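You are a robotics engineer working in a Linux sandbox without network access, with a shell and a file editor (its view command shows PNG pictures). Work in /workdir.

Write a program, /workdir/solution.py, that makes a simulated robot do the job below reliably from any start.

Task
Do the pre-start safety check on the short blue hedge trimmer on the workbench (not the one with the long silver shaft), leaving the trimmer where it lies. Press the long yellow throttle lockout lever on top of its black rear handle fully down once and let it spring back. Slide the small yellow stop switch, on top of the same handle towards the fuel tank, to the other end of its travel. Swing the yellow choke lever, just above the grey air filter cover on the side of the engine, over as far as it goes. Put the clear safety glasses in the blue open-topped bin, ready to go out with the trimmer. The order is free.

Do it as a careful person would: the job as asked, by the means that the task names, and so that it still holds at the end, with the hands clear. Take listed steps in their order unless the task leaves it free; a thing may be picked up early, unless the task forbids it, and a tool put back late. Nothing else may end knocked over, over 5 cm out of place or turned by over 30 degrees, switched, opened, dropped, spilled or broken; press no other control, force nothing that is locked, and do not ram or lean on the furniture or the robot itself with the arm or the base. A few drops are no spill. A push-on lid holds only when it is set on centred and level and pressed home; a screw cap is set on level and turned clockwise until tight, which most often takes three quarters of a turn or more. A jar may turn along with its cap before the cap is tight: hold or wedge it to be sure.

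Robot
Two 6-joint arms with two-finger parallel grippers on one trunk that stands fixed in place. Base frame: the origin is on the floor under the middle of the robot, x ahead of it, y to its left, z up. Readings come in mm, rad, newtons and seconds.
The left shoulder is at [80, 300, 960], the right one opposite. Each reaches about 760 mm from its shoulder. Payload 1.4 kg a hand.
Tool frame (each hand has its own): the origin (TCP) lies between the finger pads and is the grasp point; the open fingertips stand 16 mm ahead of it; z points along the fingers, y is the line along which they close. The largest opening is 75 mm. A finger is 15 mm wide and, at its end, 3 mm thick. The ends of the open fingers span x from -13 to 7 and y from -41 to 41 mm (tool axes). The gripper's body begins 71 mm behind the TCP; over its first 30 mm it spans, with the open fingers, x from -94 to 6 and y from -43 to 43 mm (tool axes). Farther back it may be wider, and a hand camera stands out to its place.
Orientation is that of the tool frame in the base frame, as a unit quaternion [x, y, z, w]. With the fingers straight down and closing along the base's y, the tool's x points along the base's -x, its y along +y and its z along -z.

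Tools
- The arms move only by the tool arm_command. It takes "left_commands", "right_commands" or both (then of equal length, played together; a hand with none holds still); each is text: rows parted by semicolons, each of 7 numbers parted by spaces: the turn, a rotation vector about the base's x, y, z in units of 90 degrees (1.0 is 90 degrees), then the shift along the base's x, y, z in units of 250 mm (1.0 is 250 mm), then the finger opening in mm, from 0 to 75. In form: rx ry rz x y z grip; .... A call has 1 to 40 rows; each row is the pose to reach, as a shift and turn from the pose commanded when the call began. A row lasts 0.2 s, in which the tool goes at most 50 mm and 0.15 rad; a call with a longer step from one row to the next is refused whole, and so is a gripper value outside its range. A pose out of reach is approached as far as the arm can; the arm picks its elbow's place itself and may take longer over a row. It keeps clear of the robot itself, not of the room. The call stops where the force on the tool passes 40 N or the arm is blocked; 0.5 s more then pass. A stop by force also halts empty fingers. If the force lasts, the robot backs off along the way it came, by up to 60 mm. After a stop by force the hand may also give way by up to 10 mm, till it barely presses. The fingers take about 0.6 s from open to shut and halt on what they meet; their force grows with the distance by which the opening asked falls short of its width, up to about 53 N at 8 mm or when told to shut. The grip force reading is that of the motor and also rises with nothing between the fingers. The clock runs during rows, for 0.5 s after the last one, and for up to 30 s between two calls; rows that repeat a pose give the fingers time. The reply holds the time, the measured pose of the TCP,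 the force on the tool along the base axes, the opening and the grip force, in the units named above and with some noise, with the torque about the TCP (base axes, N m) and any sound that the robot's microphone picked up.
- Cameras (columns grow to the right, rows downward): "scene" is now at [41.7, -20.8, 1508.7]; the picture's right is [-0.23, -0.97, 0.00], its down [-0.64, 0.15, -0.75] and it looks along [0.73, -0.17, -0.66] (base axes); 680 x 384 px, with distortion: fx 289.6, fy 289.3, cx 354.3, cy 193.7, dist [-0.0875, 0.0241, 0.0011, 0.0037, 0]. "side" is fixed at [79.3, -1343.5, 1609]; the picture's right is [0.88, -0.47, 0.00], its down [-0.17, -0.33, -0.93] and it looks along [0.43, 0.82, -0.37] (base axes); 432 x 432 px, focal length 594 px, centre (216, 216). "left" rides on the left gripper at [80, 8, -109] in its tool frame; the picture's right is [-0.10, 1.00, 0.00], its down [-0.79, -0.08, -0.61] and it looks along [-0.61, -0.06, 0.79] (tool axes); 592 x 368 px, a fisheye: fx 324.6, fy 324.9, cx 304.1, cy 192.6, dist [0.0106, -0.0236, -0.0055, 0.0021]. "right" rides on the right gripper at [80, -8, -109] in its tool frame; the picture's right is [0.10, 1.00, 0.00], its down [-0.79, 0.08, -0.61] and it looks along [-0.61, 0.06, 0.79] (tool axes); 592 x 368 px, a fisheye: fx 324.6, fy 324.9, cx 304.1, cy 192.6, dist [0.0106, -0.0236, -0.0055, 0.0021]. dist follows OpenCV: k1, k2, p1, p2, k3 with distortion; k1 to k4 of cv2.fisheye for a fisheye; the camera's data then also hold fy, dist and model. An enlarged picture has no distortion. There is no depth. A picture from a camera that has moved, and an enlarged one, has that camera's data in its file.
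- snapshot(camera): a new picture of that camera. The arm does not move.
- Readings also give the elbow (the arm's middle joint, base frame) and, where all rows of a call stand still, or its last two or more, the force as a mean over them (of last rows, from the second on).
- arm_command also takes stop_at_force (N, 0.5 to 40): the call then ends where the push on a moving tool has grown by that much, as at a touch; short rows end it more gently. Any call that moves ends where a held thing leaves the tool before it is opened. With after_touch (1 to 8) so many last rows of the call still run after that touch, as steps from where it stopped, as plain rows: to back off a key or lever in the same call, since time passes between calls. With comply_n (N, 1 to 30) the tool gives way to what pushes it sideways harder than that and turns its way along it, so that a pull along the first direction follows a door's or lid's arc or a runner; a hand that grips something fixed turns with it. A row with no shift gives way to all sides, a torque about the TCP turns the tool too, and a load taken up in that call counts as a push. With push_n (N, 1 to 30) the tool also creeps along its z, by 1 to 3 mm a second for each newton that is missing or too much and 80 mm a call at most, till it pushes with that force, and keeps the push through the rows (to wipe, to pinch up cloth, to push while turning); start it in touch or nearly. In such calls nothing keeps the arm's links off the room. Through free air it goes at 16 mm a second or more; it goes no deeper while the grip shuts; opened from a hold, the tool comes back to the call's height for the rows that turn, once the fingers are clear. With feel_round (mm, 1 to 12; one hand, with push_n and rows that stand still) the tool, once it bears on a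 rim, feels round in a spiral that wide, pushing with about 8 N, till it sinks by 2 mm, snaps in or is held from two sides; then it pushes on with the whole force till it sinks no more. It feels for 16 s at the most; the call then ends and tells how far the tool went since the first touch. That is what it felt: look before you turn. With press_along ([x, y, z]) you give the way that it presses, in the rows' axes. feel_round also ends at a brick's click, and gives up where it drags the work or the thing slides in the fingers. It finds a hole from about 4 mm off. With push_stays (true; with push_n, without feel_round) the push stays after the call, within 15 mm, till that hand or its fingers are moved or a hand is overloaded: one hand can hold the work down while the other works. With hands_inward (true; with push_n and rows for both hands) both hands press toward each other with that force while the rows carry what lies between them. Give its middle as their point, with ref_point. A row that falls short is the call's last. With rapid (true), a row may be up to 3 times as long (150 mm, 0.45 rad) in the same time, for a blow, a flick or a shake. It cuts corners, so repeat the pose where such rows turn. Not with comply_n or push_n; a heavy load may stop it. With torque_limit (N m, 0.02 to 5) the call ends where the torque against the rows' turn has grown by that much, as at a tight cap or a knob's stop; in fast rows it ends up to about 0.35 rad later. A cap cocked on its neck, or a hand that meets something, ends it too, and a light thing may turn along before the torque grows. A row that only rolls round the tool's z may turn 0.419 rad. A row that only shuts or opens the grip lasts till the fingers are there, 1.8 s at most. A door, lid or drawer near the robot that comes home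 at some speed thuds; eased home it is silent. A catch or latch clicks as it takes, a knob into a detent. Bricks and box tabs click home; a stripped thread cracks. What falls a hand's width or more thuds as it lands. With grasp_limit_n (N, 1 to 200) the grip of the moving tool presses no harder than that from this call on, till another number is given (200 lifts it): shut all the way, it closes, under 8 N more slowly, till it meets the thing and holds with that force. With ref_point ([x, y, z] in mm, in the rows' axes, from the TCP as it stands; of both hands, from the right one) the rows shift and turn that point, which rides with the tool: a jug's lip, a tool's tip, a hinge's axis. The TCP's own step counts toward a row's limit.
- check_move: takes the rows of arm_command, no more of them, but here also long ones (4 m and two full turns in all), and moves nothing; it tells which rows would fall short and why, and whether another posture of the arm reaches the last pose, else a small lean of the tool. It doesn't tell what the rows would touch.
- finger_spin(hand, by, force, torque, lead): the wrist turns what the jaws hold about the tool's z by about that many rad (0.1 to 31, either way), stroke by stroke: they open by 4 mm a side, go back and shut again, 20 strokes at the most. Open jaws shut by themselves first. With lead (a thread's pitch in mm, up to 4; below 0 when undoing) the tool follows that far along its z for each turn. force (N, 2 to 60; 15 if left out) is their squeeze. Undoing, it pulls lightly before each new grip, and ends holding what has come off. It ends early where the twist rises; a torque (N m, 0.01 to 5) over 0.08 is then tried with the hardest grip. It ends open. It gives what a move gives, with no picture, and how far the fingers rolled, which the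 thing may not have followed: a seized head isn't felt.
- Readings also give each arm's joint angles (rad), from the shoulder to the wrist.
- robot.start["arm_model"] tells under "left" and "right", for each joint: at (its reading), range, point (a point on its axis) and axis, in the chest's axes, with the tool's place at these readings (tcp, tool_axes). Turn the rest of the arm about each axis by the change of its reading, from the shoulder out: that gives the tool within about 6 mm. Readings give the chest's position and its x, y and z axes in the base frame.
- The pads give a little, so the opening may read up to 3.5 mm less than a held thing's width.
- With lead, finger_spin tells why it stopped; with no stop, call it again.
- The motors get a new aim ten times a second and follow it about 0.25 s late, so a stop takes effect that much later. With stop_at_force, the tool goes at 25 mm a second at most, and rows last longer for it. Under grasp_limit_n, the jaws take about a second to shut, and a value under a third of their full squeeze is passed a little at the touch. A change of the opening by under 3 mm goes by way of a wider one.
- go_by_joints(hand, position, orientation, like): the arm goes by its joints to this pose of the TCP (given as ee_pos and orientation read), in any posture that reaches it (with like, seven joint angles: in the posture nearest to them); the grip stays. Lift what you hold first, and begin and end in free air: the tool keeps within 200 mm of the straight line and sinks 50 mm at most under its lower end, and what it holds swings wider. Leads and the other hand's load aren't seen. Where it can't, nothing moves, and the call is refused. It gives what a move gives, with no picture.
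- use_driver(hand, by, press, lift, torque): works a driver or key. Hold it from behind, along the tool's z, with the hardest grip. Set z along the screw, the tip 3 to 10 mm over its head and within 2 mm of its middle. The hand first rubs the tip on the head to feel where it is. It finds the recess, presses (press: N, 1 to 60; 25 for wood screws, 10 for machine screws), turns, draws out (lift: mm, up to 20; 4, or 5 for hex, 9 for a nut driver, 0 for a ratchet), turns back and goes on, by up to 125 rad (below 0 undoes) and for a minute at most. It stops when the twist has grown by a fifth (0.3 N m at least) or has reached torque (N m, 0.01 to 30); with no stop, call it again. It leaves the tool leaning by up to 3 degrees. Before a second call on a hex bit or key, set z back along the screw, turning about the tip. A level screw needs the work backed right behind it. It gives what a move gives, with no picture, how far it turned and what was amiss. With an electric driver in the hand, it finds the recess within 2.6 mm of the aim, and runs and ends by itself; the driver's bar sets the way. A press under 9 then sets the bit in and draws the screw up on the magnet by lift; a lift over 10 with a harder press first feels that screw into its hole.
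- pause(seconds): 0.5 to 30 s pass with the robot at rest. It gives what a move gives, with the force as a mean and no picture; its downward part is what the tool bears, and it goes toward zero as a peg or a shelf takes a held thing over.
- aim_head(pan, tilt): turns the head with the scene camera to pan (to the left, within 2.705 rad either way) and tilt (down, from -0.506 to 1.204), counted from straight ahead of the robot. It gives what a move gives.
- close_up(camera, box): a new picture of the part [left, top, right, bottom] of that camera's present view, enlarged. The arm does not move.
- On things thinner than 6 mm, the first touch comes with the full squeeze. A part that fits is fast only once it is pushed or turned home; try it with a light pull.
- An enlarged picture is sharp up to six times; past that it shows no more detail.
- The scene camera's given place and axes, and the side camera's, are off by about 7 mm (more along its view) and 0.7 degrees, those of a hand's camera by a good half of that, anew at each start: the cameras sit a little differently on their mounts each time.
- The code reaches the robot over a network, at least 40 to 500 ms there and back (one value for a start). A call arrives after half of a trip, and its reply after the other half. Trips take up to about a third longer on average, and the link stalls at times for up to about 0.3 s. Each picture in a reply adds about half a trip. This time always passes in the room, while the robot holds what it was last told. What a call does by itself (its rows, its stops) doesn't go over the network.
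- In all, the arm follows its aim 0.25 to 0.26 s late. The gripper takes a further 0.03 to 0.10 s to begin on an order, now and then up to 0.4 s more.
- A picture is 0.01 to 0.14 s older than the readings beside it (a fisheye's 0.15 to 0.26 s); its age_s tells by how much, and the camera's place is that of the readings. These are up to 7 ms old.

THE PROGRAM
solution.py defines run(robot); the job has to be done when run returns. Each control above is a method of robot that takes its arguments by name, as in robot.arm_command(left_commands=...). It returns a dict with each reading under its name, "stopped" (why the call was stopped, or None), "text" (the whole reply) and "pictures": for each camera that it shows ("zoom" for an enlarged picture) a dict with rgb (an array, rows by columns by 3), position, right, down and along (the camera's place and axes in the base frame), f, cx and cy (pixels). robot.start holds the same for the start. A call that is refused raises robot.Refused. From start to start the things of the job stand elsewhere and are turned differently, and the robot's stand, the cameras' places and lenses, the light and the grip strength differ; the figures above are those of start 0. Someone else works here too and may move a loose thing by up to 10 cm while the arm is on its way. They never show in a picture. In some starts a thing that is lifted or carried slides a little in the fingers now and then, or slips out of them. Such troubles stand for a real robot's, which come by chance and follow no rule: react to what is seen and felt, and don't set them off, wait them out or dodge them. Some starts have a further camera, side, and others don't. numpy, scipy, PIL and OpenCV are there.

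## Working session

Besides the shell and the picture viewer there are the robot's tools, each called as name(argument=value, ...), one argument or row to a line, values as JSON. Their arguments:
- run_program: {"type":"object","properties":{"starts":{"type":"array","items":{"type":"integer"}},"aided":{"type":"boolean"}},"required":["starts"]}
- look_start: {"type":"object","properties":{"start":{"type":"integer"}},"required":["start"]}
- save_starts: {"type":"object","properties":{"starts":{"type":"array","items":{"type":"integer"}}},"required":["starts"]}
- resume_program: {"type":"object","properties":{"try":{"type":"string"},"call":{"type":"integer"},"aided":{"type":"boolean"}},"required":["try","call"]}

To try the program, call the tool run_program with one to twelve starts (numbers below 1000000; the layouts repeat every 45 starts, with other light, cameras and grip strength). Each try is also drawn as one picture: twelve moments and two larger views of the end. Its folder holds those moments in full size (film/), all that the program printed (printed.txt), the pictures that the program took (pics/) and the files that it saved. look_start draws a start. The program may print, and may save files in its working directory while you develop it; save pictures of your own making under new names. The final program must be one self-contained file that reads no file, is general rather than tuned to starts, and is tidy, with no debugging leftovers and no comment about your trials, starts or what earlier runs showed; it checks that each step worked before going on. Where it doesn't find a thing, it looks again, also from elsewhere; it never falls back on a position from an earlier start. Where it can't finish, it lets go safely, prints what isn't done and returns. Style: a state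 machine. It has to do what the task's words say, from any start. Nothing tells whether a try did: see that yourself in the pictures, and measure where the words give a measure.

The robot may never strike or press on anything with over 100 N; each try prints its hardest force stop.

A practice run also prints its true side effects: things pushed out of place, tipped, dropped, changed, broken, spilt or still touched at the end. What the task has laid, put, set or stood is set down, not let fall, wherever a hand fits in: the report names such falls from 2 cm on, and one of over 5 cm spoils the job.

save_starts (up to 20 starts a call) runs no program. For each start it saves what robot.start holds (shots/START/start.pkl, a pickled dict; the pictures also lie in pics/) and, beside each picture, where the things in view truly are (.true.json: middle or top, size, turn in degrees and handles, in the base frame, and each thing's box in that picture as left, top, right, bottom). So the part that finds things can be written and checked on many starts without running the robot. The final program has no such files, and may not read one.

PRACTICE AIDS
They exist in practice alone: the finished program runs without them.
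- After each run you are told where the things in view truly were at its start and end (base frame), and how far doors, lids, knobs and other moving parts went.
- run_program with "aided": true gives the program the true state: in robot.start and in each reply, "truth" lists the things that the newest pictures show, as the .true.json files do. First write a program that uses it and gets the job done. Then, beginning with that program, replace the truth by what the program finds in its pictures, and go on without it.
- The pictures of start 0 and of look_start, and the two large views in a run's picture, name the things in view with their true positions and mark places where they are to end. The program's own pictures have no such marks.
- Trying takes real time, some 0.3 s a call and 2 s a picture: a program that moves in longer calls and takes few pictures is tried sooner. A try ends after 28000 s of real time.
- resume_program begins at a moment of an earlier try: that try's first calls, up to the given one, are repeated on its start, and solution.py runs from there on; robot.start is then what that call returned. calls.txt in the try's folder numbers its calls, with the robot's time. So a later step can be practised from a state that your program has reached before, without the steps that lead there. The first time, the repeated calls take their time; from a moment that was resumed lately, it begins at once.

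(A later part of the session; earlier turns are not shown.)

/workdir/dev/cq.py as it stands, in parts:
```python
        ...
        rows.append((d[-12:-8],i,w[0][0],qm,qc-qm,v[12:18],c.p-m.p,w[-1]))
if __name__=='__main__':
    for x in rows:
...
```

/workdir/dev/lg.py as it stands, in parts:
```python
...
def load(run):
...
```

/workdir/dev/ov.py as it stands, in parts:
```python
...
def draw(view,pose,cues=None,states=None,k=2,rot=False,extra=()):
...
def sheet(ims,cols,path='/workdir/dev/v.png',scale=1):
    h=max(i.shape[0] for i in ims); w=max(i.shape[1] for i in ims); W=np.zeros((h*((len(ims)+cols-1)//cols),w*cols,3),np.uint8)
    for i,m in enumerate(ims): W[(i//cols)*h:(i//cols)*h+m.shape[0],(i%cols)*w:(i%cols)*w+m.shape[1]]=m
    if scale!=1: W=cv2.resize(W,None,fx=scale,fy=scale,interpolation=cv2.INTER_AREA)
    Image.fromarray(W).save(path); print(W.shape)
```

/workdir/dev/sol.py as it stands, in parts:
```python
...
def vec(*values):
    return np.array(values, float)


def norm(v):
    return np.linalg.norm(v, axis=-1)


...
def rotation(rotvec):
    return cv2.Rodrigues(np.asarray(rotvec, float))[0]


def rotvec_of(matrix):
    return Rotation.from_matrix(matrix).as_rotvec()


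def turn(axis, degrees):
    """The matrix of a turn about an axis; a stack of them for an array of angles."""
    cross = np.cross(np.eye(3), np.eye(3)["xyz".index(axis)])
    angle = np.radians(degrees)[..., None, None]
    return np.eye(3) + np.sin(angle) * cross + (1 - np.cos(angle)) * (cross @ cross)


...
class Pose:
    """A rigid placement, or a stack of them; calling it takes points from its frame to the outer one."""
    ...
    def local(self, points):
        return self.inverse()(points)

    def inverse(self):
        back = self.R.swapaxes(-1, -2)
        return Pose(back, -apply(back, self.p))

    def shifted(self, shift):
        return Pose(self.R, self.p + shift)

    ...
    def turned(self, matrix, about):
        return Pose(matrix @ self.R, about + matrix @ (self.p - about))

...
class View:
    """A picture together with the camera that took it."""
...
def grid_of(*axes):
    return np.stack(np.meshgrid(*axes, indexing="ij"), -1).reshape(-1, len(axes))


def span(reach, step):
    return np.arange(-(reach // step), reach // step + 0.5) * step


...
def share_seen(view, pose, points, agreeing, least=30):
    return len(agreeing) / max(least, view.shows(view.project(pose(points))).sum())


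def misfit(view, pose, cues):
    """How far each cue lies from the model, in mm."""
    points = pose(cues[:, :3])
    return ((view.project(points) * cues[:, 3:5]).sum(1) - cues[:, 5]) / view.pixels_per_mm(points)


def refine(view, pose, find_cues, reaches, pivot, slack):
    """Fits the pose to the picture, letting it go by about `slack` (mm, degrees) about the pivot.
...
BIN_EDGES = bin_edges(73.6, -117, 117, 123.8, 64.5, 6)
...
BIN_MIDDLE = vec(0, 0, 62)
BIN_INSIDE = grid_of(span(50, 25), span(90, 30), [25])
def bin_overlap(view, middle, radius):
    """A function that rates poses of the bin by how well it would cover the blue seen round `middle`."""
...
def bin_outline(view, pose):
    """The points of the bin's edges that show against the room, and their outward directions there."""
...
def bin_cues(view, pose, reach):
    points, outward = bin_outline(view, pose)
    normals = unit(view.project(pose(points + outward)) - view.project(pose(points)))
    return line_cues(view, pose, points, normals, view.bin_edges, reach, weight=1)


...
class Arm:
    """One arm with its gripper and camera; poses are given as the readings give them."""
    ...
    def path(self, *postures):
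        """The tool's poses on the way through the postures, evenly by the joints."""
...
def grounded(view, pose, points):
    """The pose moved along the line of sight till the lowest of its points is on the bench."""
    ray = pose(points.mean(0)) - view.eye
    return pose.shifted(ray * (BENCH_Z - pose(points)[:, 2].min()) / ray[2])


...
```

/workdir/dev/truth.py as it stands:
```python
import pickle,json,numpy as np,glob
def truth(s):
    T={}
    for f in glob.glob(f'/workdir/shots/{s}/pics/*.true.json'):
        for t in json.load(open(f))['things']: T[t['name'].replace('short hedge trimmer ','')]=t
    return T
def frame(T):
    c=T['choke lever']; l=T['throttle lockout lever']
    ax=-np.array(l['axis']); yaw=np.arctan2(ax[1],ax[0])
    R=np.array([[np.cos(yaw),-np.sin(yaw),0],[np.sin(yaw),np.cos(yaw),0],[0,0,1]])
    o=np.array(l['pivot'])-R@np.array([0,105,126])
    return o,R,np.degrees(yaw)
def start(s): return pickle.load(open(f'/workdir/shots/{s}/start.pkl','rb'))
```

View /workdir/dev/v.png

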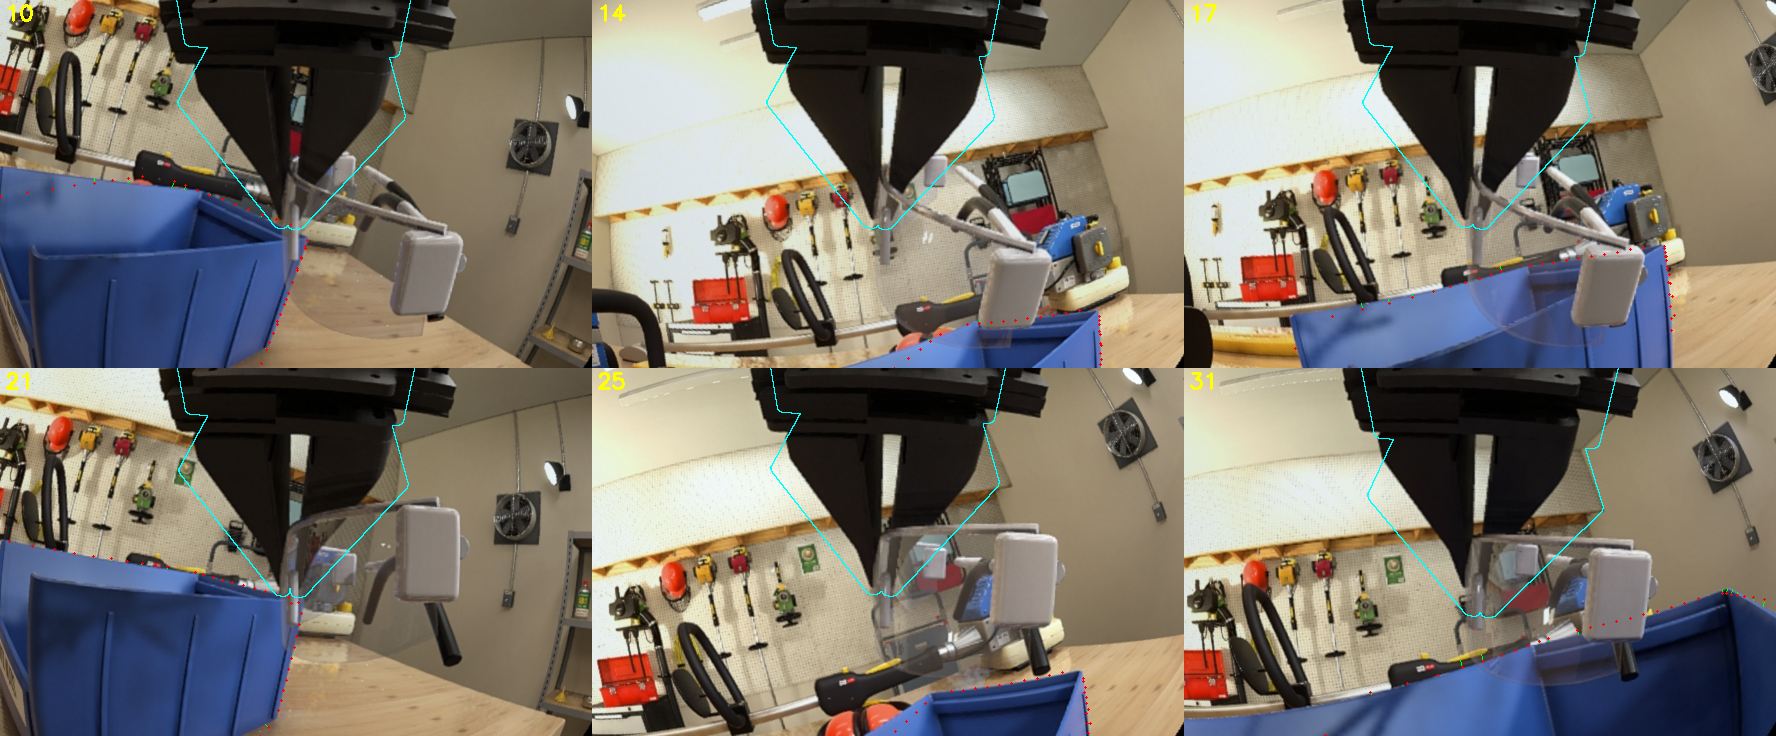

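```bash
cd /workdir/dev; python3 be.py 02{4,5,6,7,8,9} 03{0,1,2,3,4,5,6,7,8,9} 04{0,1,2,3,4,5,6,7,8,9} 05{0,1,2,3,4,5,6,7,8,9} 06{0,1,2} 2>&1 | cut -c1-130 | head -90
```

```text
02715 587 L16 z179 (0 -7 13)>(-14 1 -2) L19 z146 (-12 -7 -0)>(-8 2 -6) L21 z104 (-5 3 -6)>(-4 4 -6) L22 z64 (-2 2 -6)
02723 719 L20 z298 (8 -0 -19)>(-8 -9 -17) L23 z185 (-8 -7 -9)>(-5 -1 -9) L25 z139 (-4 -4 -6)>(-6 -2 -7) L26 z92 (-5 -6 -5)>(-7 -3 
02731 696 L8 z206 (-4 19 8)
02738 478 L8 z190 (-9 1 -1)>(-6 3 -4) L11 z124 (-6 1 -5)>(-7 3 -5) L12 z82 (-8 4 -5)>(-8 4 -4) L13 z37 (-9 2 -4)
0277 575 L10 z193 (15 29 -13)>(4 23 7) L15 z126 (4 16 1)>(6 11 -2) L17 z65 (7 14 -0)>(-2 8 -5) L18 z30 (0 9 -3)>(1 8 -5)
02868 719 L10 z142 (21 9 -15)>(12 16 -10) L13 z204 (9 26 6)>(8 10 5) L15 z153 (5 12 6)>(4 10 4) L16 z95 (6 9 17) L17 z64 (3 6 0)
02869 674 L15 z157 (12 10 17)>(-4 3 10) L18 z185 (5 0 12) L19 z130 (4 3 14)>(3 -3 7) L20 z82 (9 -6 9) L21 z56 (8 -4 3)
02873 672 L9 z144 (-4 4 4)>(-3 8 -3) L12 z196 (-0 9 10) L13 z138 (-1 7 6)>(2 2 2) L14 z93 (6 3 1) L15 z54 (7 1 1)
02876 696 L9 z153 (-1 7 4)>(-3 6 0) L12 z185 (-1 5 7) L13 z143 (-2 6 5)>(1 6 4) L14 z86 (3 3 5) L15 z59 (4 3 2)
02881 695 L8 z102 (-23 10 8)>(-11 4 -5) L11 z196 (-0 5 -1)>(-7 2 -7) L13 z144 (-2 7 -4)>(-5 3 -2) L14 z96 (-1 4 -2)>(-7 4 -5) L15 
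02889 662 L9 z217 (-11 -1 -17)>(-7 8 2) L12 z199 (-9 9 4)>(-9 9 1) L14 z158 (-12 12 1) L16 z115 (-13 14 4)>(-3 7 0) L17 z70 (-4 6 
03046 560 L11 z183 (-10 -17 24)>(-2 -9 8) L14 z173 (16 -14 16) L16 z113 (12 -13 13)>(1 -5 2) L17 z84 (9 -6 -1)>(1 -8 0) L18 z37 (2
03048 434 L8 z174 (-2 2 15)>(-6 -7 3) L11 z160 (-7 -11 -0)>(-2 -6 -2) L13 z111 (-3 -9 -2)>(-2 -4 -1) L15 z62 (1 -6 -1)>(-2 -4 -2) 
03049 556 L8 z210 (25 -10 4)>(7 -6 0) L11 z177 (10 -11 2)>(5 -5 -2) L13 z122 (8 -7 -3)>(3 -6 -1) L14 z73 (5 -8 -3)>(2 -5 -2) L15 z
03051 599 L8 z179 (-22 -8 -4)>(-8 8 0) L11 z181 (-8 10 4)>(-3 9 -1) L12 z128 (-1 8 0)>(-4 6 0) L13 z85 (-2 5 -1)>(-4 4 0) L14 z50 
03053 561 L14 z195 (-3 14 -6)>(1 6 9) L17 z154 (5 5 5)>(6 13 -1) L19 z107 (6 7 -2)>(7 9 -0) L22 z66 (8 9 -1) L23 z30 (8 10 -2)
03054 622 L16 z203 (-32 5 13)>(6 13 -3) L20 z157 (16 15 9)>(13 13 1) L22 z110 (21 8 -2)>(16 5 -1) L24 z69 (17 1 -2)>(10 2 -1) L25 
03055 650 L8 z217 (0 -1 -6)>(-0 -11 0) L11 z166 (-3 -12 -1)>(1 -6 -1) L13 z114 (-5 -3 -2)>(1 -5 -1) L14 z60 (-1 -2 -1)>(-2 -4 -2) 
03056 470 L9 z192 (7 6 3)>(10 8 -2) L12 z148 (8 4 -1)>(3 7 -2) L14 z107 (6 5 -2)>(1 6 -1) L16 z65 (3 6 -2)>(3 6 -2) L17 z29 (2 4 -
03157 538 L9 z182 (-10 -4 10)>(-12 -17 15) L13 z152 (-5 -25 9)>(1 -10 -3) L15 z109 (2 -16 -2)>(-2 -6 -1) L17 z63 (-1 -9 -0)>(-2 -6
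03158 541 L34 z228 (12 19 -33)>(13 -5 -17) L37 z197 (5 -14 -20)>(13 -6 -19) L38 z143 (-2 -9 -31)>(10 2 -25) L39 z92 (8 4 -12)>(11 
03159 472 L8 z203 (-4 2 -3)>(2 -7 -2) L11 z163 (0 -8 -3)>(3 -6 -1) L13 z107 (3 -6 -1)>(3 -6 2) L15 z64 (3 -10 1)>(2 -9 -1) L16 z29
03161 495 L8 z199 (-18 18 -1)>(3 7 -0) L11 z161 (-2 8 -2)>(2 6 -1) L13 z106 (1 8 -2)>(1 5 -2) L15 z69 (-1 8 -1)>(-2 7 -1) L16 z29 
03162 495 L8 z188 (9 4 -2)>(-7 1 0) L11 z174 (-10 3 4)>(-1 6 3) L13 z112 (-2 10 3)>(0 7 3) L15 z66 (-0 9 3)>(3 1 3) L16 z28 (4 3 2
03164 518 L18 z220 (5 7 -13)>(-3 4 1) L21 z156 (-15 -3 4)>(-6 1 6) L24 z111 (-14 1 3)>(-6 0 -2) L25 z71 (-9 -3 0)>(-8 -2 -1) L26 z
03165 544 L8 z181 (-22 0 7) L9 z30 (-21 11 5) L18 z165 (-19 3 6)>(9 -26 3) L21 z160 (13 -37 4) L22 z116 (12 -35 3) L23 z74 (12 -30
03166 480 L9 z209 (-6 14 9)>(4 -7 4) L12 z169 (5 -1 -1)>(5 2 -1) L14 z109 (6 1 -1)>(5 3 3) L16 z69 (7 4 2) L17 z26 (7 3 0)
03167 473 L8 z196 (-21 3 -5)>(-7 6 -1) L11 z159 (-12 -5 -5)>(-7 -7 -4) L13 z107 (-11 -10 -3)>(-8 -11 -3) L15 z67 (-10 -15 -2)>(-9 
03170 564 L9 z196 (-2 13 -4)>(-12 30 -6) L12 z182 (-20 37 -10) L13 z135 (-19 35 -9)>(-11 14 -0) L14 z77 (-14 16 1)>(-10 12 -1) L15
03171 540 L13 z161 (-13 6 16)>(-8 7 18) L16 z90 (-8 7 18)>(-1 11 20) L19 z50 (-1 12 19) L20 z30 (1 11 17) L21 z30 (-9 5 22) L22 z3
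03172 475 L8 z213 (7 3 -4)>(5 -8 -2) L11 z161 (-1 -13 -4)>(5 -6 -0) L13 z107 (1 -10 0)>(-1 -8 -0) L15 z65 (-3 -11 1)>(-2 -10 -1) L
032113 719 L11 z196 (7 23 1)>(15 16 3) L13 z152 (19 27 2)>(17 21 4) L14 z99 (18 26 4)
032114 747 L12 z222 (24 2 9) L13 z222 (24 2 9) L15 z166 (24 7 9) L16 z109 (20 10 4)
032118 653 L10 z182 (2 68 -2) L11 z182 (2 68 -2) L13 z140 (-2 67 15) L14 z89 (4 58 14)
032121 696 L10 z178 (1 6 8)>(-0 4 1) L12 z178 (3 -2 1) L13 z112 (2 -1 -1)>(4 16 -2)
033114 674 L8 z117 (-3 12 9)>(-5 5 1) L12 z187 (2 2 12) L14 z142 (-0 5 4) L16 z88 (0 7 8)
033118 670 L9 z126 (8 10 10)>(0 5 8) L13 z172 (6 5 16)>(5 5 3) L16 z143 (15 7 4)>(1 3 0) L18 z89 (6 6 1) L38 z130 (6 -5 10)>(2 -4 
035126 695 L8 z211 (2 -13 6)>(-8 -6 -8)
036126 695 L29 z172 (0 -7 10) L32 z128 (-2 -6 9)>(2 -5 2) L35 z97 (10 -7 1)>(6 -6 1)
036171 695 L16 z166 (-8 -4 13)>(0 -2 5) L20 z166 (2 -3 15) L23 z115 (3 -6 15)>(-3 -8 2) L25 z89 (-1 -5 2)>(0 -7 2)
036179 662 L26 z146 (-6 14 -6)>(-4 6 0) L30 z190 (-2 -0 3) L33 z163 (0 3 2)>(4 4 2) L35 z108 (3 4 4)
03729 550 L14 z198 (1 3 1)>(-0 3 5) L18 z158 (2 3 7)>(0 6 -2) L20 z121 (2 4 -1)>(0 3 0) L22 z73 (2 2 0)>(-4 3 -1)
03730 646 L8 z169 (-6 16 2)>(-6 7 6) L12 z174 (-4 -0 -0)>(2 9 -1) L14 z136 (1 6 -1)>(2 7 -1) L16 z90 (2 7 -1)>(0 6 -6)
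03732 609 L13 z186 (6 -10 -4)>(-1 -8 1) L17 z174 (0 -4 3)>(0 -5 -0) L19 z133 (1 -4 -2)>(0 -7 -2) L21 z86 (-0 -6 -0)>(1 -5 0)
03733 547 L8 z208 (-7 -7 -5)>(-3 -11 -9) L12 z186 (-1 -13 -11)>(8 -4 2) L15 z129 (4 -5 3)>(6 -4 -1) L17 z87 (4 -3 -1)>(5 -5 -1)
03734 556 L8 z196 (-17 2 -3)>(-5 7 0) L12 z165 (0 16 4)>(-7 10 -1) L15 z116 (-4 12 -1)>(-2 17 -1) L18 z72 (2 20 -1)>(-4 24 -1)
03735 538 L14 z158 (-19 23 5)>(6 10 1) L18 z165 (16 14 8)>(4 1 0) L21 z125 (11 4 1)>(4 -1 1) L23 z76 (8 -1 0)>(5 -3 5)
03737 465 L9 z202 (-19 -8 -1)>(8 9 3) L13 z152 (0 12 -8)>(-1 -6 -2) L16 z129 (-7 -5 -2)>(-1 -5 -1)
03739 544 L15 z176 (11 -6 1)>(-4 -10 1) L19 z176 (-6 -1 6)>(-1 -7 -0) L22 z126 (3 -6 -1)>(-1 -8 1) L24 z74 (2 -9 1)>(-2 -11 1)
038134 662 L39 z157 (21 -18 -5)>(11 -5 -1) L43 z234 (-4 4 -8) L46 z179 (0 6 -2) L49 z159 (-0 7 -8) L52 z109 (3 5 -5)>(0 -5 -4)
038171 695 L30 z156 (-4 -7 18)>(-10 14 4) L34 z217 (-8 12 13) L37 z185 (-10 12 11) L40 z132 (-8 11 10)>(2 -7 1) L43 z93 (5 -4 -0)>
03837 465 L15 z212 (-22 -6 -8)>(1 -2 1) L19 z222 (-6 -6 -12)>(1 -5 -4) L22 z167 (-11 -9 -4)>(-3 -4 -4) L25 z119 (-7 -8 -3)>(-0 -5 
03842 465 L8 z210 (3 -3 -7)>(-2 -9 -0) L12 z207 (-10 -9 -5)>(-3 -3 -1) L15 z160 (-10 -1 1)>(-3 -4 1) L18 z109 (-8 -2 2)>(-8 -4 1) 
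03843 617 L9 z161 (-8 0 17)>(-21 4 -4) L13 z206 (-23 5 -1)>(-12 -3 -7) L16 z170 (4 -7 -8)>(-11 -3 -7) L19 z123 (-11 -14 -5)>(-20 -
03845 651 L14 z208 (7 5 -4)>(-6 5 3) L18 z210 (-8 15 0)>(-6 2 -2) L21 z168 (-7 12 -2)>(-5 3 -1) L24 z114 (-5 8 -0)>(-6 3 -0) L27 z
03885 464 L13 z188 (-2 -4 13) L14 z159 (-6 1 12)>(-14 -1 14) L18 z196 (-20 6 12)>(-12 -7 10) L21 z155 (-16 5 11)>(-7 -4 15) L24 z1
03934 556 L10 z183 (-18 2 -12)>(-6 9 -7) L14 z202 (-2 21 5)>(0 6 -2) L17 z170 (8 13 -2)>(16 0 -2) L20 z114 (23 6 -2)>(-1 8 -1) L23
03985 519 L8 z197 (-3 -6 6)>(3 -17 4) L12 z215 (-0 -16 -6)>(0 -9 -4) L15 z173 (-6 -3 -4)>(1 -8 -1) L18 z118 (-5 -0 0)>(-1 -8 2) L2
04034 556 L8 z200 (-15 -3 2)>(-5 3 2)
04037 465 L10 z220 (-17 4 -15) L11 z165 (-13 3 -6)>(3 -2 2) L57 z215 (-8 4 -6)>(9 2 9) L61 z222 (-23 1 -9)>(10 3 3) L65 z233 (7 -8
04042 465 L8 z215 (7 -5 -5) L9 z226 (1 1 -9)>(-10 0 -10)
04048 434 L8 z207 (-2 4 11)>(13 -11 18)
04050 556 L8 z177 (0 -0 1)>(1 -2 5)
04053 561 L8 z193 (-18 7 -14)>(-14 4 -3) L17 z194 (-7 2 -6)>(-1 -8 3) L21 z219 (-1 -17 -1)>(3 -6 -1) L24 z173 (1 -16 -1)>(2 -9 -1)
044256 696 L8 z108 (-9 3 8)>(-1 5 4) L12 z242 (4 4 8) L15 z189 (3 3 7) L17 z140 (2 6 8)>(10 11 6) L19 z93 (11 8 5)
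047227 549 L14 z202 (14 -8 4)>(8 -6 5) L18 z245 (11 -6 4) L21 z208 (11 -7 2)>(13 -2 1) L24 z154 (12 -0 -0)>(12 -1 -1) L26 z114 (10
047241 495 L14 z158 (7 -10 -5)>(0 -6 -1) L18 z246 (2 0 -1) L21 z202 (4 -1 -1) L24 z164 (8 -5 -2)>(10 -9 -2) L26 z114 (8 -7 -3)>(8 
047251 540 L14 z227 (3 17 5)>(-6 3 6) L18 z238 (-7 -0 6)>(-2 -19 15) L21 z194 (0 -28 16)>(-4 -15 18) L24 z135 (-1 -25 17)>(-11 -9 
048285 587 L11 z167 (-9 -14 13)>(2 -2 2) L15 z223 (6 -2 4)>(3 -6 0) L18 z175 (13 -9 -1)>(5 -6 -1) L20 z128 (11 -6 -0)>(3 -8 -1) L2
048293 719 L16 z120 (14 16 -4)>(-7 6 -0) L20 z240 (-2 16 2) L23 z201 (-3 14 2)>(2 4 6) L26 z151 (5 12 5)>(-0 6 6) L28 z103 (0 8 5)
048294 674 L9 z138 (24 3 7)>(-3 1 8) L13 z224 (-5 -9 18) L16 z195 (-3 -6 15) L19 z143 (-4 -6 15) L21 z88 (-2 -2 25)
048298 672 L16 z126 (12 -6 5)>(-3 -2 1) L20 z228 (10 -3 11) L23 z180 (7 -2 14) L25 z131 (4 -3 10)>(-1 -6 -4) L27 z102 (3 -5 -4)
048301 696 L25 z112 (11 -3 3)>(1 7 2) L29 z227 (6 3 9) L32 z189 (6 3 8) L34 z133 (3 4 6)>(2 4 -0) L36 z94 (4 6 0)
048302 609 L8 z186 (-11 -3 -7)>(0 -6 -4) L12 z217 (3 -5 -1) L15 z175 (3 -5 -2)>(3 -9 -1) L17 z127 (4 -9 -1)>(4 -7 -0) L19 z80 (5 -
048306 695 L48 z165 (14 -22 10) L49 z168 (17 -24 17)>(2 -3 7) L53 z199 (7 5 18)>(3 -5 12) L56 z170 (13 1 6)>(0 -8 -3) L59 z123 (10
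048314 662 L27 z276 (-5 -8 5) L30 z182 (3 -5 2)>(-1 -4 -0) L33 z173 (-7 -9 -2)>(-11 -10 0) L35 z125 (-14 -11 -0)
```

```bash
cd /workdir/dev; cat > he.py <<'EOF'
# true pose of the hand against its reading, from the trimmer fits
import pickle,glob,os,sys,numpy as np
from sol import *
import truth as tr
class Rb: pass
r=Rb(); r.start=tr.start(24); ARMS={s:Arm(r,s) for s in('left','right')}
FR={}
def fr(s):
    s%=45
    if s not in FR: o,R,_=tr.frame(tr.truth(s)); FR[s]=Pose(R,o)
    return FR[s]
out=[]
for d in sorted(glob.glob('/workdir/runs/0[456]*_start*')):
    s=int(d.split('start')[1])
    for f in sorted(glob.glob(d+'/log*.pkl')):
        with open(f,'rb') as h:
            try:
                while 1:
                    e=pickle.load(h)
                    if e['name']=='trimmer' and e['tool'] and e['found']:
                        T=Pose(*e['tool']); P=Pose(*e['pose']); true=fr(s)@P.inverse()@T
                        out.append((s,T.R,T.p,true.R,true.p,e['reach']))
            except Exception: pass
pickle.dump(out,open('he.pkl','wb'))
X=[]
for s,R,p,R2,p2,reach in out:
    if reach>=35: X.append(np.r_[(p2-p)@R,np.degrees(rotvec_of(R2@R.T))@R,reach])
X=np.array(X); np.set_printoptions(precision=2,suppress=True,linewidth=150)
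for k in (35,45):
    Y=X[X[:,6]==k,:6]; print(k,len(Y),'mean',Y.mean(0),'std',Y.std(0),'max',np.abs(Y).max(0)); print(np.corrcoef(Y.T))
    for z in range(-250,100,50):
        t=Y[:,:3]+np.cross(np.radians(Y[:,3:]),[0,0,z]); print(z,np.sqrt((t**2).mean(0)))
    print('rot pct',np.percentile(norm(Y[:,3:]),[50,90,99]))
EOF
time python3 he.py
```

```text
35 72 mean [ 2.79 -1.28  1.47  0.49  0.68  0.21] std [6.7  7.24 7.66 1.51 2.1  2.95] max [18.36 25.51 14.27  4.76  6.01  6.88]
[[ 1.   -0.21  0.84  0.1   0.76  0.05]
 [-0.21  1.   -0.45 -0.53 -0.3   0.41]
 [ 0.84 -0.45  1.    0.43  0.64  0.19]
 [ 0.1  -0.53  0.43  1.    0.14 -0.02]
 [ 0.76 -0.3   0.64  0.14  1.    0.03]
 [ 0.05  0.41  0.19 -0.02  0.03  1.  ]]
-250 [5.92 6.75 7.8 ]
-200 [4.88 6.29 7.8 ]
-150 [4.47 6.12 7.8 ]
-100 [4.84 6.26 7.8 ]
-50 [5.86 6.68 7.8 ]
0 [7.26 7.35 7.8 ]
50 [8.85 8.19 7.8 ]
rot pct [3.41 5.77 8.28]
45 171 mean [1.7  1.8  1.29 0.14 0.87 0.17] std [4.82 3.22 5.76 1.22 2.11 2.65] max [12.07 10.4  13.33  3.06  4.9   7.53]
[[ 1.    0.14  0.91 -0.1   0.94  0.18]
 [ 0.14  1.    0.24 -0.11  0.16  0.14]
 [ 0.91  0.24  1.   -0.12  0.96  0.21]
 [-0.1  -0.11 -0.12  1.   -0.09  0.3 ]
 [ 0.94  0.16  0.96 -0.09  1.    0.26]
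 [ 0.18  0.14  0.21  0.3   0.26  1.  ]]
-250 [5.38 6.38 5.9 ]
-200 [3.53 5.54 5.9 ]
-150 [1.99 4.79 5.9 ]
-100 [1.85 4.19 5.9 ]
-50 [3.29 3.8  5.9 ]
0 [5.12 3.69 5.9 ]
50 [7.03 3.89 5.9 ]
rot pct [2.83 5.94 9.03]
real	0m1.134s
user	0m0.940s
sys	0m0.246s
```

```bash
cd /workdir/dev; rm -f conf.pkl hb.pkl ib.pkl; cat > bs0.py <<'EOF'
# collects the sequences of laden hand views of the bin
import pickle,glob,os,numpy as np
from sol import *
SEQ=[]
for d in sorted(glob.glob('/workdir/runs/0[2-9]*_start*')):
    L=[]
    for f in sorted(glob.glob(d+'/log*.pkl')):
        with open(f,'rb') as h:
            try:
                while 1: L.append(pickle.load(h))
            except Exception: pass
    if not L or isinstance(L[0],list) or 'name' not in L[0]: continue
    seen=None; cur=None; G=None
    for i,e in enumerate(L):
        fish=e['view']['fisheye']
        if e['name']=='trimmer': cur=None; G=None
        if e['name']=='bin' and not fish and not e.get('reach'):
            v=View.__new__(View); v.__dict__.update(e['view']); P=grounded(v,Pose(*e['pose']),np.zeros((1,3)))
            if cur is None and e['found']: seen=P
            elif cur is not None and norm(P(BIN_INSIDE)-seen(BIN_INSIDE)).max()>18: seen=P; cur=None
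        if not e.get('tool'): continue
        T=Pose(*e['tool'])
        if e['name']=='glasses' and e['gap']<14 and e['found']: G=T.inverse()@Pose(*e['pose'])
        if e['name']=='bin' and fish and e['gap']<14 and G is not None and seen is not None:
            if cur is None: cur=dict(run=os.path.basename(d),seen=(seen.R,seen.p),views=[]); SEQ.append(cur)
            tt={t['name']:t for t in e['truth'] or []}
            cur['views'].append(dict(i=i,view=e['view'],tool=e['tool'],G=(G.R,G.p),reach=e.get('reach'),old=e['pose'],oldprior=e['prior'],oldfound=e['found'],
                 truth=(tt['parts bin'],tt['safety glasses']) if 'parts bin' in tt and 'safety glasses' in tt else None))
pickle.dump(SEQ,open('bs.pkl','wb'))
print(len(SEQ),sum(len(s['views']) for s in SEQ),sum(any(v['truth'] for v in s['views']) for s in SEQ)); print(SEQ[-1]['views'][0]['truth'])
EOF
time python3 bs0.py; ls -la bs.pkl
```

```text
176 811 85
({'name': 'parts bin', 'centre': [716.0, -388.0, 982.0], 'size': [150.0, 235.0, 125.0], 'yaw': 6.0, 'tilt': 0, 'foot_top_z': [920.0, 1045.0], 'handles': [[729.0, -502.0, 985.0]]}, {'name': 'safety glasses', 'centre': [573.0, -565.0, 1144.0], 'size': [144.0, 41.0, 43.0], 'yaw': -134.0, 'tilt': 38, 'foot_top_z': [1104.0, 1184.0]})
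-rw-r--r-- 1 agent agent 268230887 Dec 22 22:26 bs.pkl
real	0m2.619s
user	0m1.334s
sys	0m1.252s
```

```bash
cd /workdir/dev; cat > bs1.py <<'EOF'
import pickle,sys,numpy as np,time
from sol import *
from multiprocessing import Pool
cv2.setNumThreads(1)
SEQ=pickle.load(open('bs.pkl','rb'))
def dec(d):
    v=View.__new__(View); v.__dict__.update(d); v.rgb,v.blind=[cv2.imdecode(a,-1) if a.ndim==1 else a for a in (v.rgb,v.blind)]; v.rgb=v.rgb.astype(np.float32); return v
def tp(t): return Pose(turn('z',t['yaw']),[*t['centre'][:2],920.])
def track(view,before,pivot,slack,last=6,pen=0.02):
    rate=bin_overlap(view,before(BIN_MIDDLE),250)
    guesses=[before.turned(rotation(r),pivot) for r in np.radians(slack[1]*grid_of(*[span(3,1.5)]*3))]
    fits=[]
    for guess in [before,*sorted(guesses,key=rate)[-4:]]:
        for reaches in ((25,14,7),(10,5,3)):
            guess=refine(view,guess,bin_cues,reaches,pivot,slack)[0]
        cues=bin_cues(view,guess,3); cues=cues[np.abs(misfit(view,guess,cues))<1.5]
        pose,agree=refine(view,before,lambda *_:cues,(40,15,last),pivot,slack)
        cues=bin_cues(view,pose,4); agree=cues[np.abs(misfit(view,pose,cues))<2]
        d=pose@before.inverse(); m=(norm(d(pivot)-pivot)/slack[0])**2+(np.degrees(norm(rotvec_of(d.R)))/slack[1])**2
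        fits.append((pose,rate(pose),share_seen(view,pose,bin_outline(view,pose)[0],agree),m))
    return max(fits,key=lambda f:f[1]+0.2*f[2]-pen*f[3]/4)
def replay(a):
    k,V=a; s=SEQ[k]; seen=Pose(*s['seen']); P=seen; out=[]; lastT=None
    for e in s['views']:
        T=Pose(*e['tool']); g=(T@Pose(*e['G']))(vec(0,0,21)); prior=P
        if V is None: prior=Pose(*e['oldprior']); found=e['oldfound']; P=Pose(*e['old']) if found else prior; info=(0,0,0)
        else:
            v=dec(e['view']); turned=lastT is None or np.degrees(norm(rotvec_of(T.R@lastT.R.T)))>20
            slack=V['first'] if lastT is None else V['second'] if turned else V['rest']
            Q,*info=track(v,P,T(vec(-20,0,-130)),slack,V['last'],V['pen']); found=info[0]>0.7 and info[1]>V['share'] and info[2]<V['m']
            if found: P=Q; lastT=T
        row=dict(run=s['run'],i=e['i'],found=found,info=info,z=seen.local(g)[2],jump=norm(P.local(g)-prior.local(g)),est=P.local(g),first=e['reach']>20,pose=(P.R,P.p))
        if e['truth'] and e['truth'][0]['tilt']==0:
            B=tp(e['truth'][0]); true=B.local(np.array(e['truth'][1]['centre'],float)); row.update(before=prior.local(g)-true,after=P.local(g)-true,moved=norm((B.p-seen.p)[:2]),head=seen.local(g)-true)
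        out.append(row)
        if V is not None and found:
            x=P(vec(0,0,50)); up=turn('z',seen.yaw)@P.R.T; P=P.shifted(T.p+up@(x-T.p)-x)
    return out
def report(V,only=True):
    ks=[k for k,s in enumerate(SEQ) if not only or any(e['truth'] for e in s['views'])]
    with Pool(2) as p: R=p.map(replay,[(k,V) for k in ks])
    rows=[r for o in R for r in o if 'after' in r and r['moved']<32]
    print(V,'found',np.mean([r['found'] for r in rows]).round(2))
    for name,sel in (('view',lambda r:r['first']),('high',lambda r:not r['first'] and r['z']>165),('low',lambda r:not r['first'] and 80<r['z']<=165)):
        t=''
        for key in ('head','before','after'):
            E=norm(np.array([r[key] for r in rows if sel(r)])); t+=f" {key} {np.percentile(E,[50,90,97,100]).round().astype(int)}"
        print('  ',name,len(E),t)
    print('   worst',[(r['run'][:3]+r['run'][9:],r['i'],int(norm(r['after']))) for r in sorted(rows,key=lambda r:-norm(r['after']))[:12]],flush=True)
    return R
V0=dict(first=(12,3),second=(6,2.5),rest=(5,1.5),last=6,pen=0.02,share=0.45,m=30)
if __name__=='__main__':
    report(None); t=time.time(); report(V0); print(time.time()-t)
EOF
OMP_NUM_THREADS=1 OPENBLAS_NUM_THREADS=1 python3 bs1.py
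```

```text
None found 0.74
   view 80  head [15 24 29 42] before [15 24 29 42] after [ 8 23 37 66]
   high 77  head [18 25 31 37] before [11 23 48 76] after [ 8 22 48 70]
   low 128  head [17 29 41 51] before [ 8 24 39 71] after [ 5 22 34 64]
   worst [('065468', 14, 70), ('065468', 10, 65), ('065468', 31, 64), ('065468', 28, 57), ('065468', 25, 50), ('065468', 45, 50), ('065468', 17, 50), ('065468', 41, 44), ('065468', 21, 41), ('03170', 12, 38), ('03165', 21, 35), ('065468', 52, 34)]
{'first': (12, 3), 'second': (6, 2.5), 'rest': (5, 1.5), 'last': 6, 'pen': 0.02, 'share': 0.45, 'm': 30} found 0.76
   view 80  head [15 24 29 42] before [16 24 28 42] after [ 7 15 20 34]
   high 77  head [18 25 31 37] before [11 23 32 36] after [ 9 18 24 27]
   low 128  head [17 29 41 51] before [10 20 40 60] after [ 6 20 38 60]
   worst [('065468', 31, 60), ('048306', 59, 40), ('048306', 61, 39), ('065468', 28, 38), ('065468', 17, 38), ('0277', 10, 34), ('032113', 14, 32), ('03162', 17, 31), ('02868', 16, 28), ('048306', 56, 27), ('065468', 14, 25), ('032113', 13, 25)]
49.93277835845947
```

```bash
cd /workdir/dev; cat > bs2.py <<'EOF'
from bs1 import *
from ov import draw,sheet
np.set_printoptions(precision=0,suppress=True)
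ims=[]
for k,s in enumerate(SEQ):
    if any(s['run'].endswith('start'+a.split(':')[1]) and s['run'].startswith(a.split(':')[0]) for a in sys.argv[1:]):
        for r,e in zip(replay((k,V0)),s['views']):
            print(r['run'],r['i'],int(r['z']),r['found'],np.round(r['info'],2).tolist(),r.get('head'),r.get('before'),r.get('after'),int(r.get('moved',0)))
            v=dec(e['view']); P=Pose(*r['pose']); im=draw(v,P,bin_cues(v,P,4),k=1,extra=[(P(BIN_EDGES[:,:3]),(255,255,0)),(P(bin_outline(v,P)[0]),(255,0,0))])[::-1,::-1].copy()
            cv2.putText(im,s['run'][9:]+':'+str(r['i']),(5,20),0,.7,(255,255,0),2); ims.append(im)
sheet(ims[:12],3)
EOF
OMP_NUM_THREADS=1 python3 bs2.py 065:468 048:306
```

```text
048_start306 48 174 True [0.82, 0.65, 4.87] [ 0. 22.  9.] [ 0. 22.  9.] [ 7. -4. -0.] 22
048_start306 49 182 True [0.9, 0.74, 1.86] [ 3. 25. 14.] [ 7. 13. 14.] [6. 7. 8.] 22
048_start306 53 223 True [0.78, 0.57, 1.46] [ 1. 13. 25.] [-5. 12. 24.] [-3. 15. 18.] 22
048_start306 56 187 True [0.78, 0.47, 6.04] [-2.  6. 17.] [-14.  23.  15.] [-5. 26.  6.] 22
048_start306 59 141 False [0.62, 0.37, 1.35] [-5.  8. 18.] [-17.  37.   5.] [-17.  37.   5.] 22
048_start306 61 94 False [0.38, 0.33, 3.99] [-5. 14. 19.] [-12.  37.   3.] [-12.  37.   3.] 22
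065_start468 10 153 True [0.94, 0.64, 8.19] [  7.  -2. -15.] [  7.  -2. -15.] [  9. -16.   9.] 15
065_start468 14 194 True [0.78, 0.6, 3.35] [  4.  -7. -24.] [ 15. -31. -11.] [ 12. -23.   1.] 15
065_start468 17 136 True [0.77, 0.74, 3.97] [  1.  -7. -24.] [ 19. -35. -12.] [ 16. -35.  -1.] 15
065_start468 20 214 True [0.96, 0.94, 4.97] [ -3.  -4. -21.] [ -3.  -4. -21.] [ 0. -2. -3.] 16
065_start468 21 125 True [0.95, 0.6, 4.12] [ -2.  -5. -19.] [  9.  -6. -15.] [ 6. -8. -3.] 16
065_start468 25 198 True [0.81, 0.57, 2.12] [ -4. -10. -21.] [ 18. -25. -12.] [ 12. -20.  -5.] 16
065_start468 28 129 True [0.76, 0.57, 5.7] [ -7. -10. -23.] [ 21. -32. -12.] [ 14. -36.  -4.] 16
065_start468 31 107 False [0.39, 0.0, 0.0] [ -5.  -5. -50.] [ 27. -41. -35.] [ 27. -41. -35.] 16
065_start468 41 175 True [0.86, 0.82, 4.51] [ -1.  -0. -19.] [ -1.  -0. -19.] [-4. -1. -1.] 14
065_start468 45 208 False [0.1, 0.0, 0.0] [ -6.  -1. -21.] [  6. -16. -10.] [  6. -16. -10.] 14
065_start468 48 162 True [0.77, 0.63, 2.2] [ -7.  -2. -21.] [  2. -14.  -8.] [-3. -4. -4.] 14
065_start468 50 116 True [0.79, 0.8, 4.11] [-12.  -3. -18.] [  2. -14.  -4.] [ 0. -3. -3.] 14
065_start468 52 73 False [0.99, 0.2, 0.59] [-13.  -3. -22.] [ 6. -8. -7.] [ 6. -8. -7.] 14
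(1472, 1776, 3)
```

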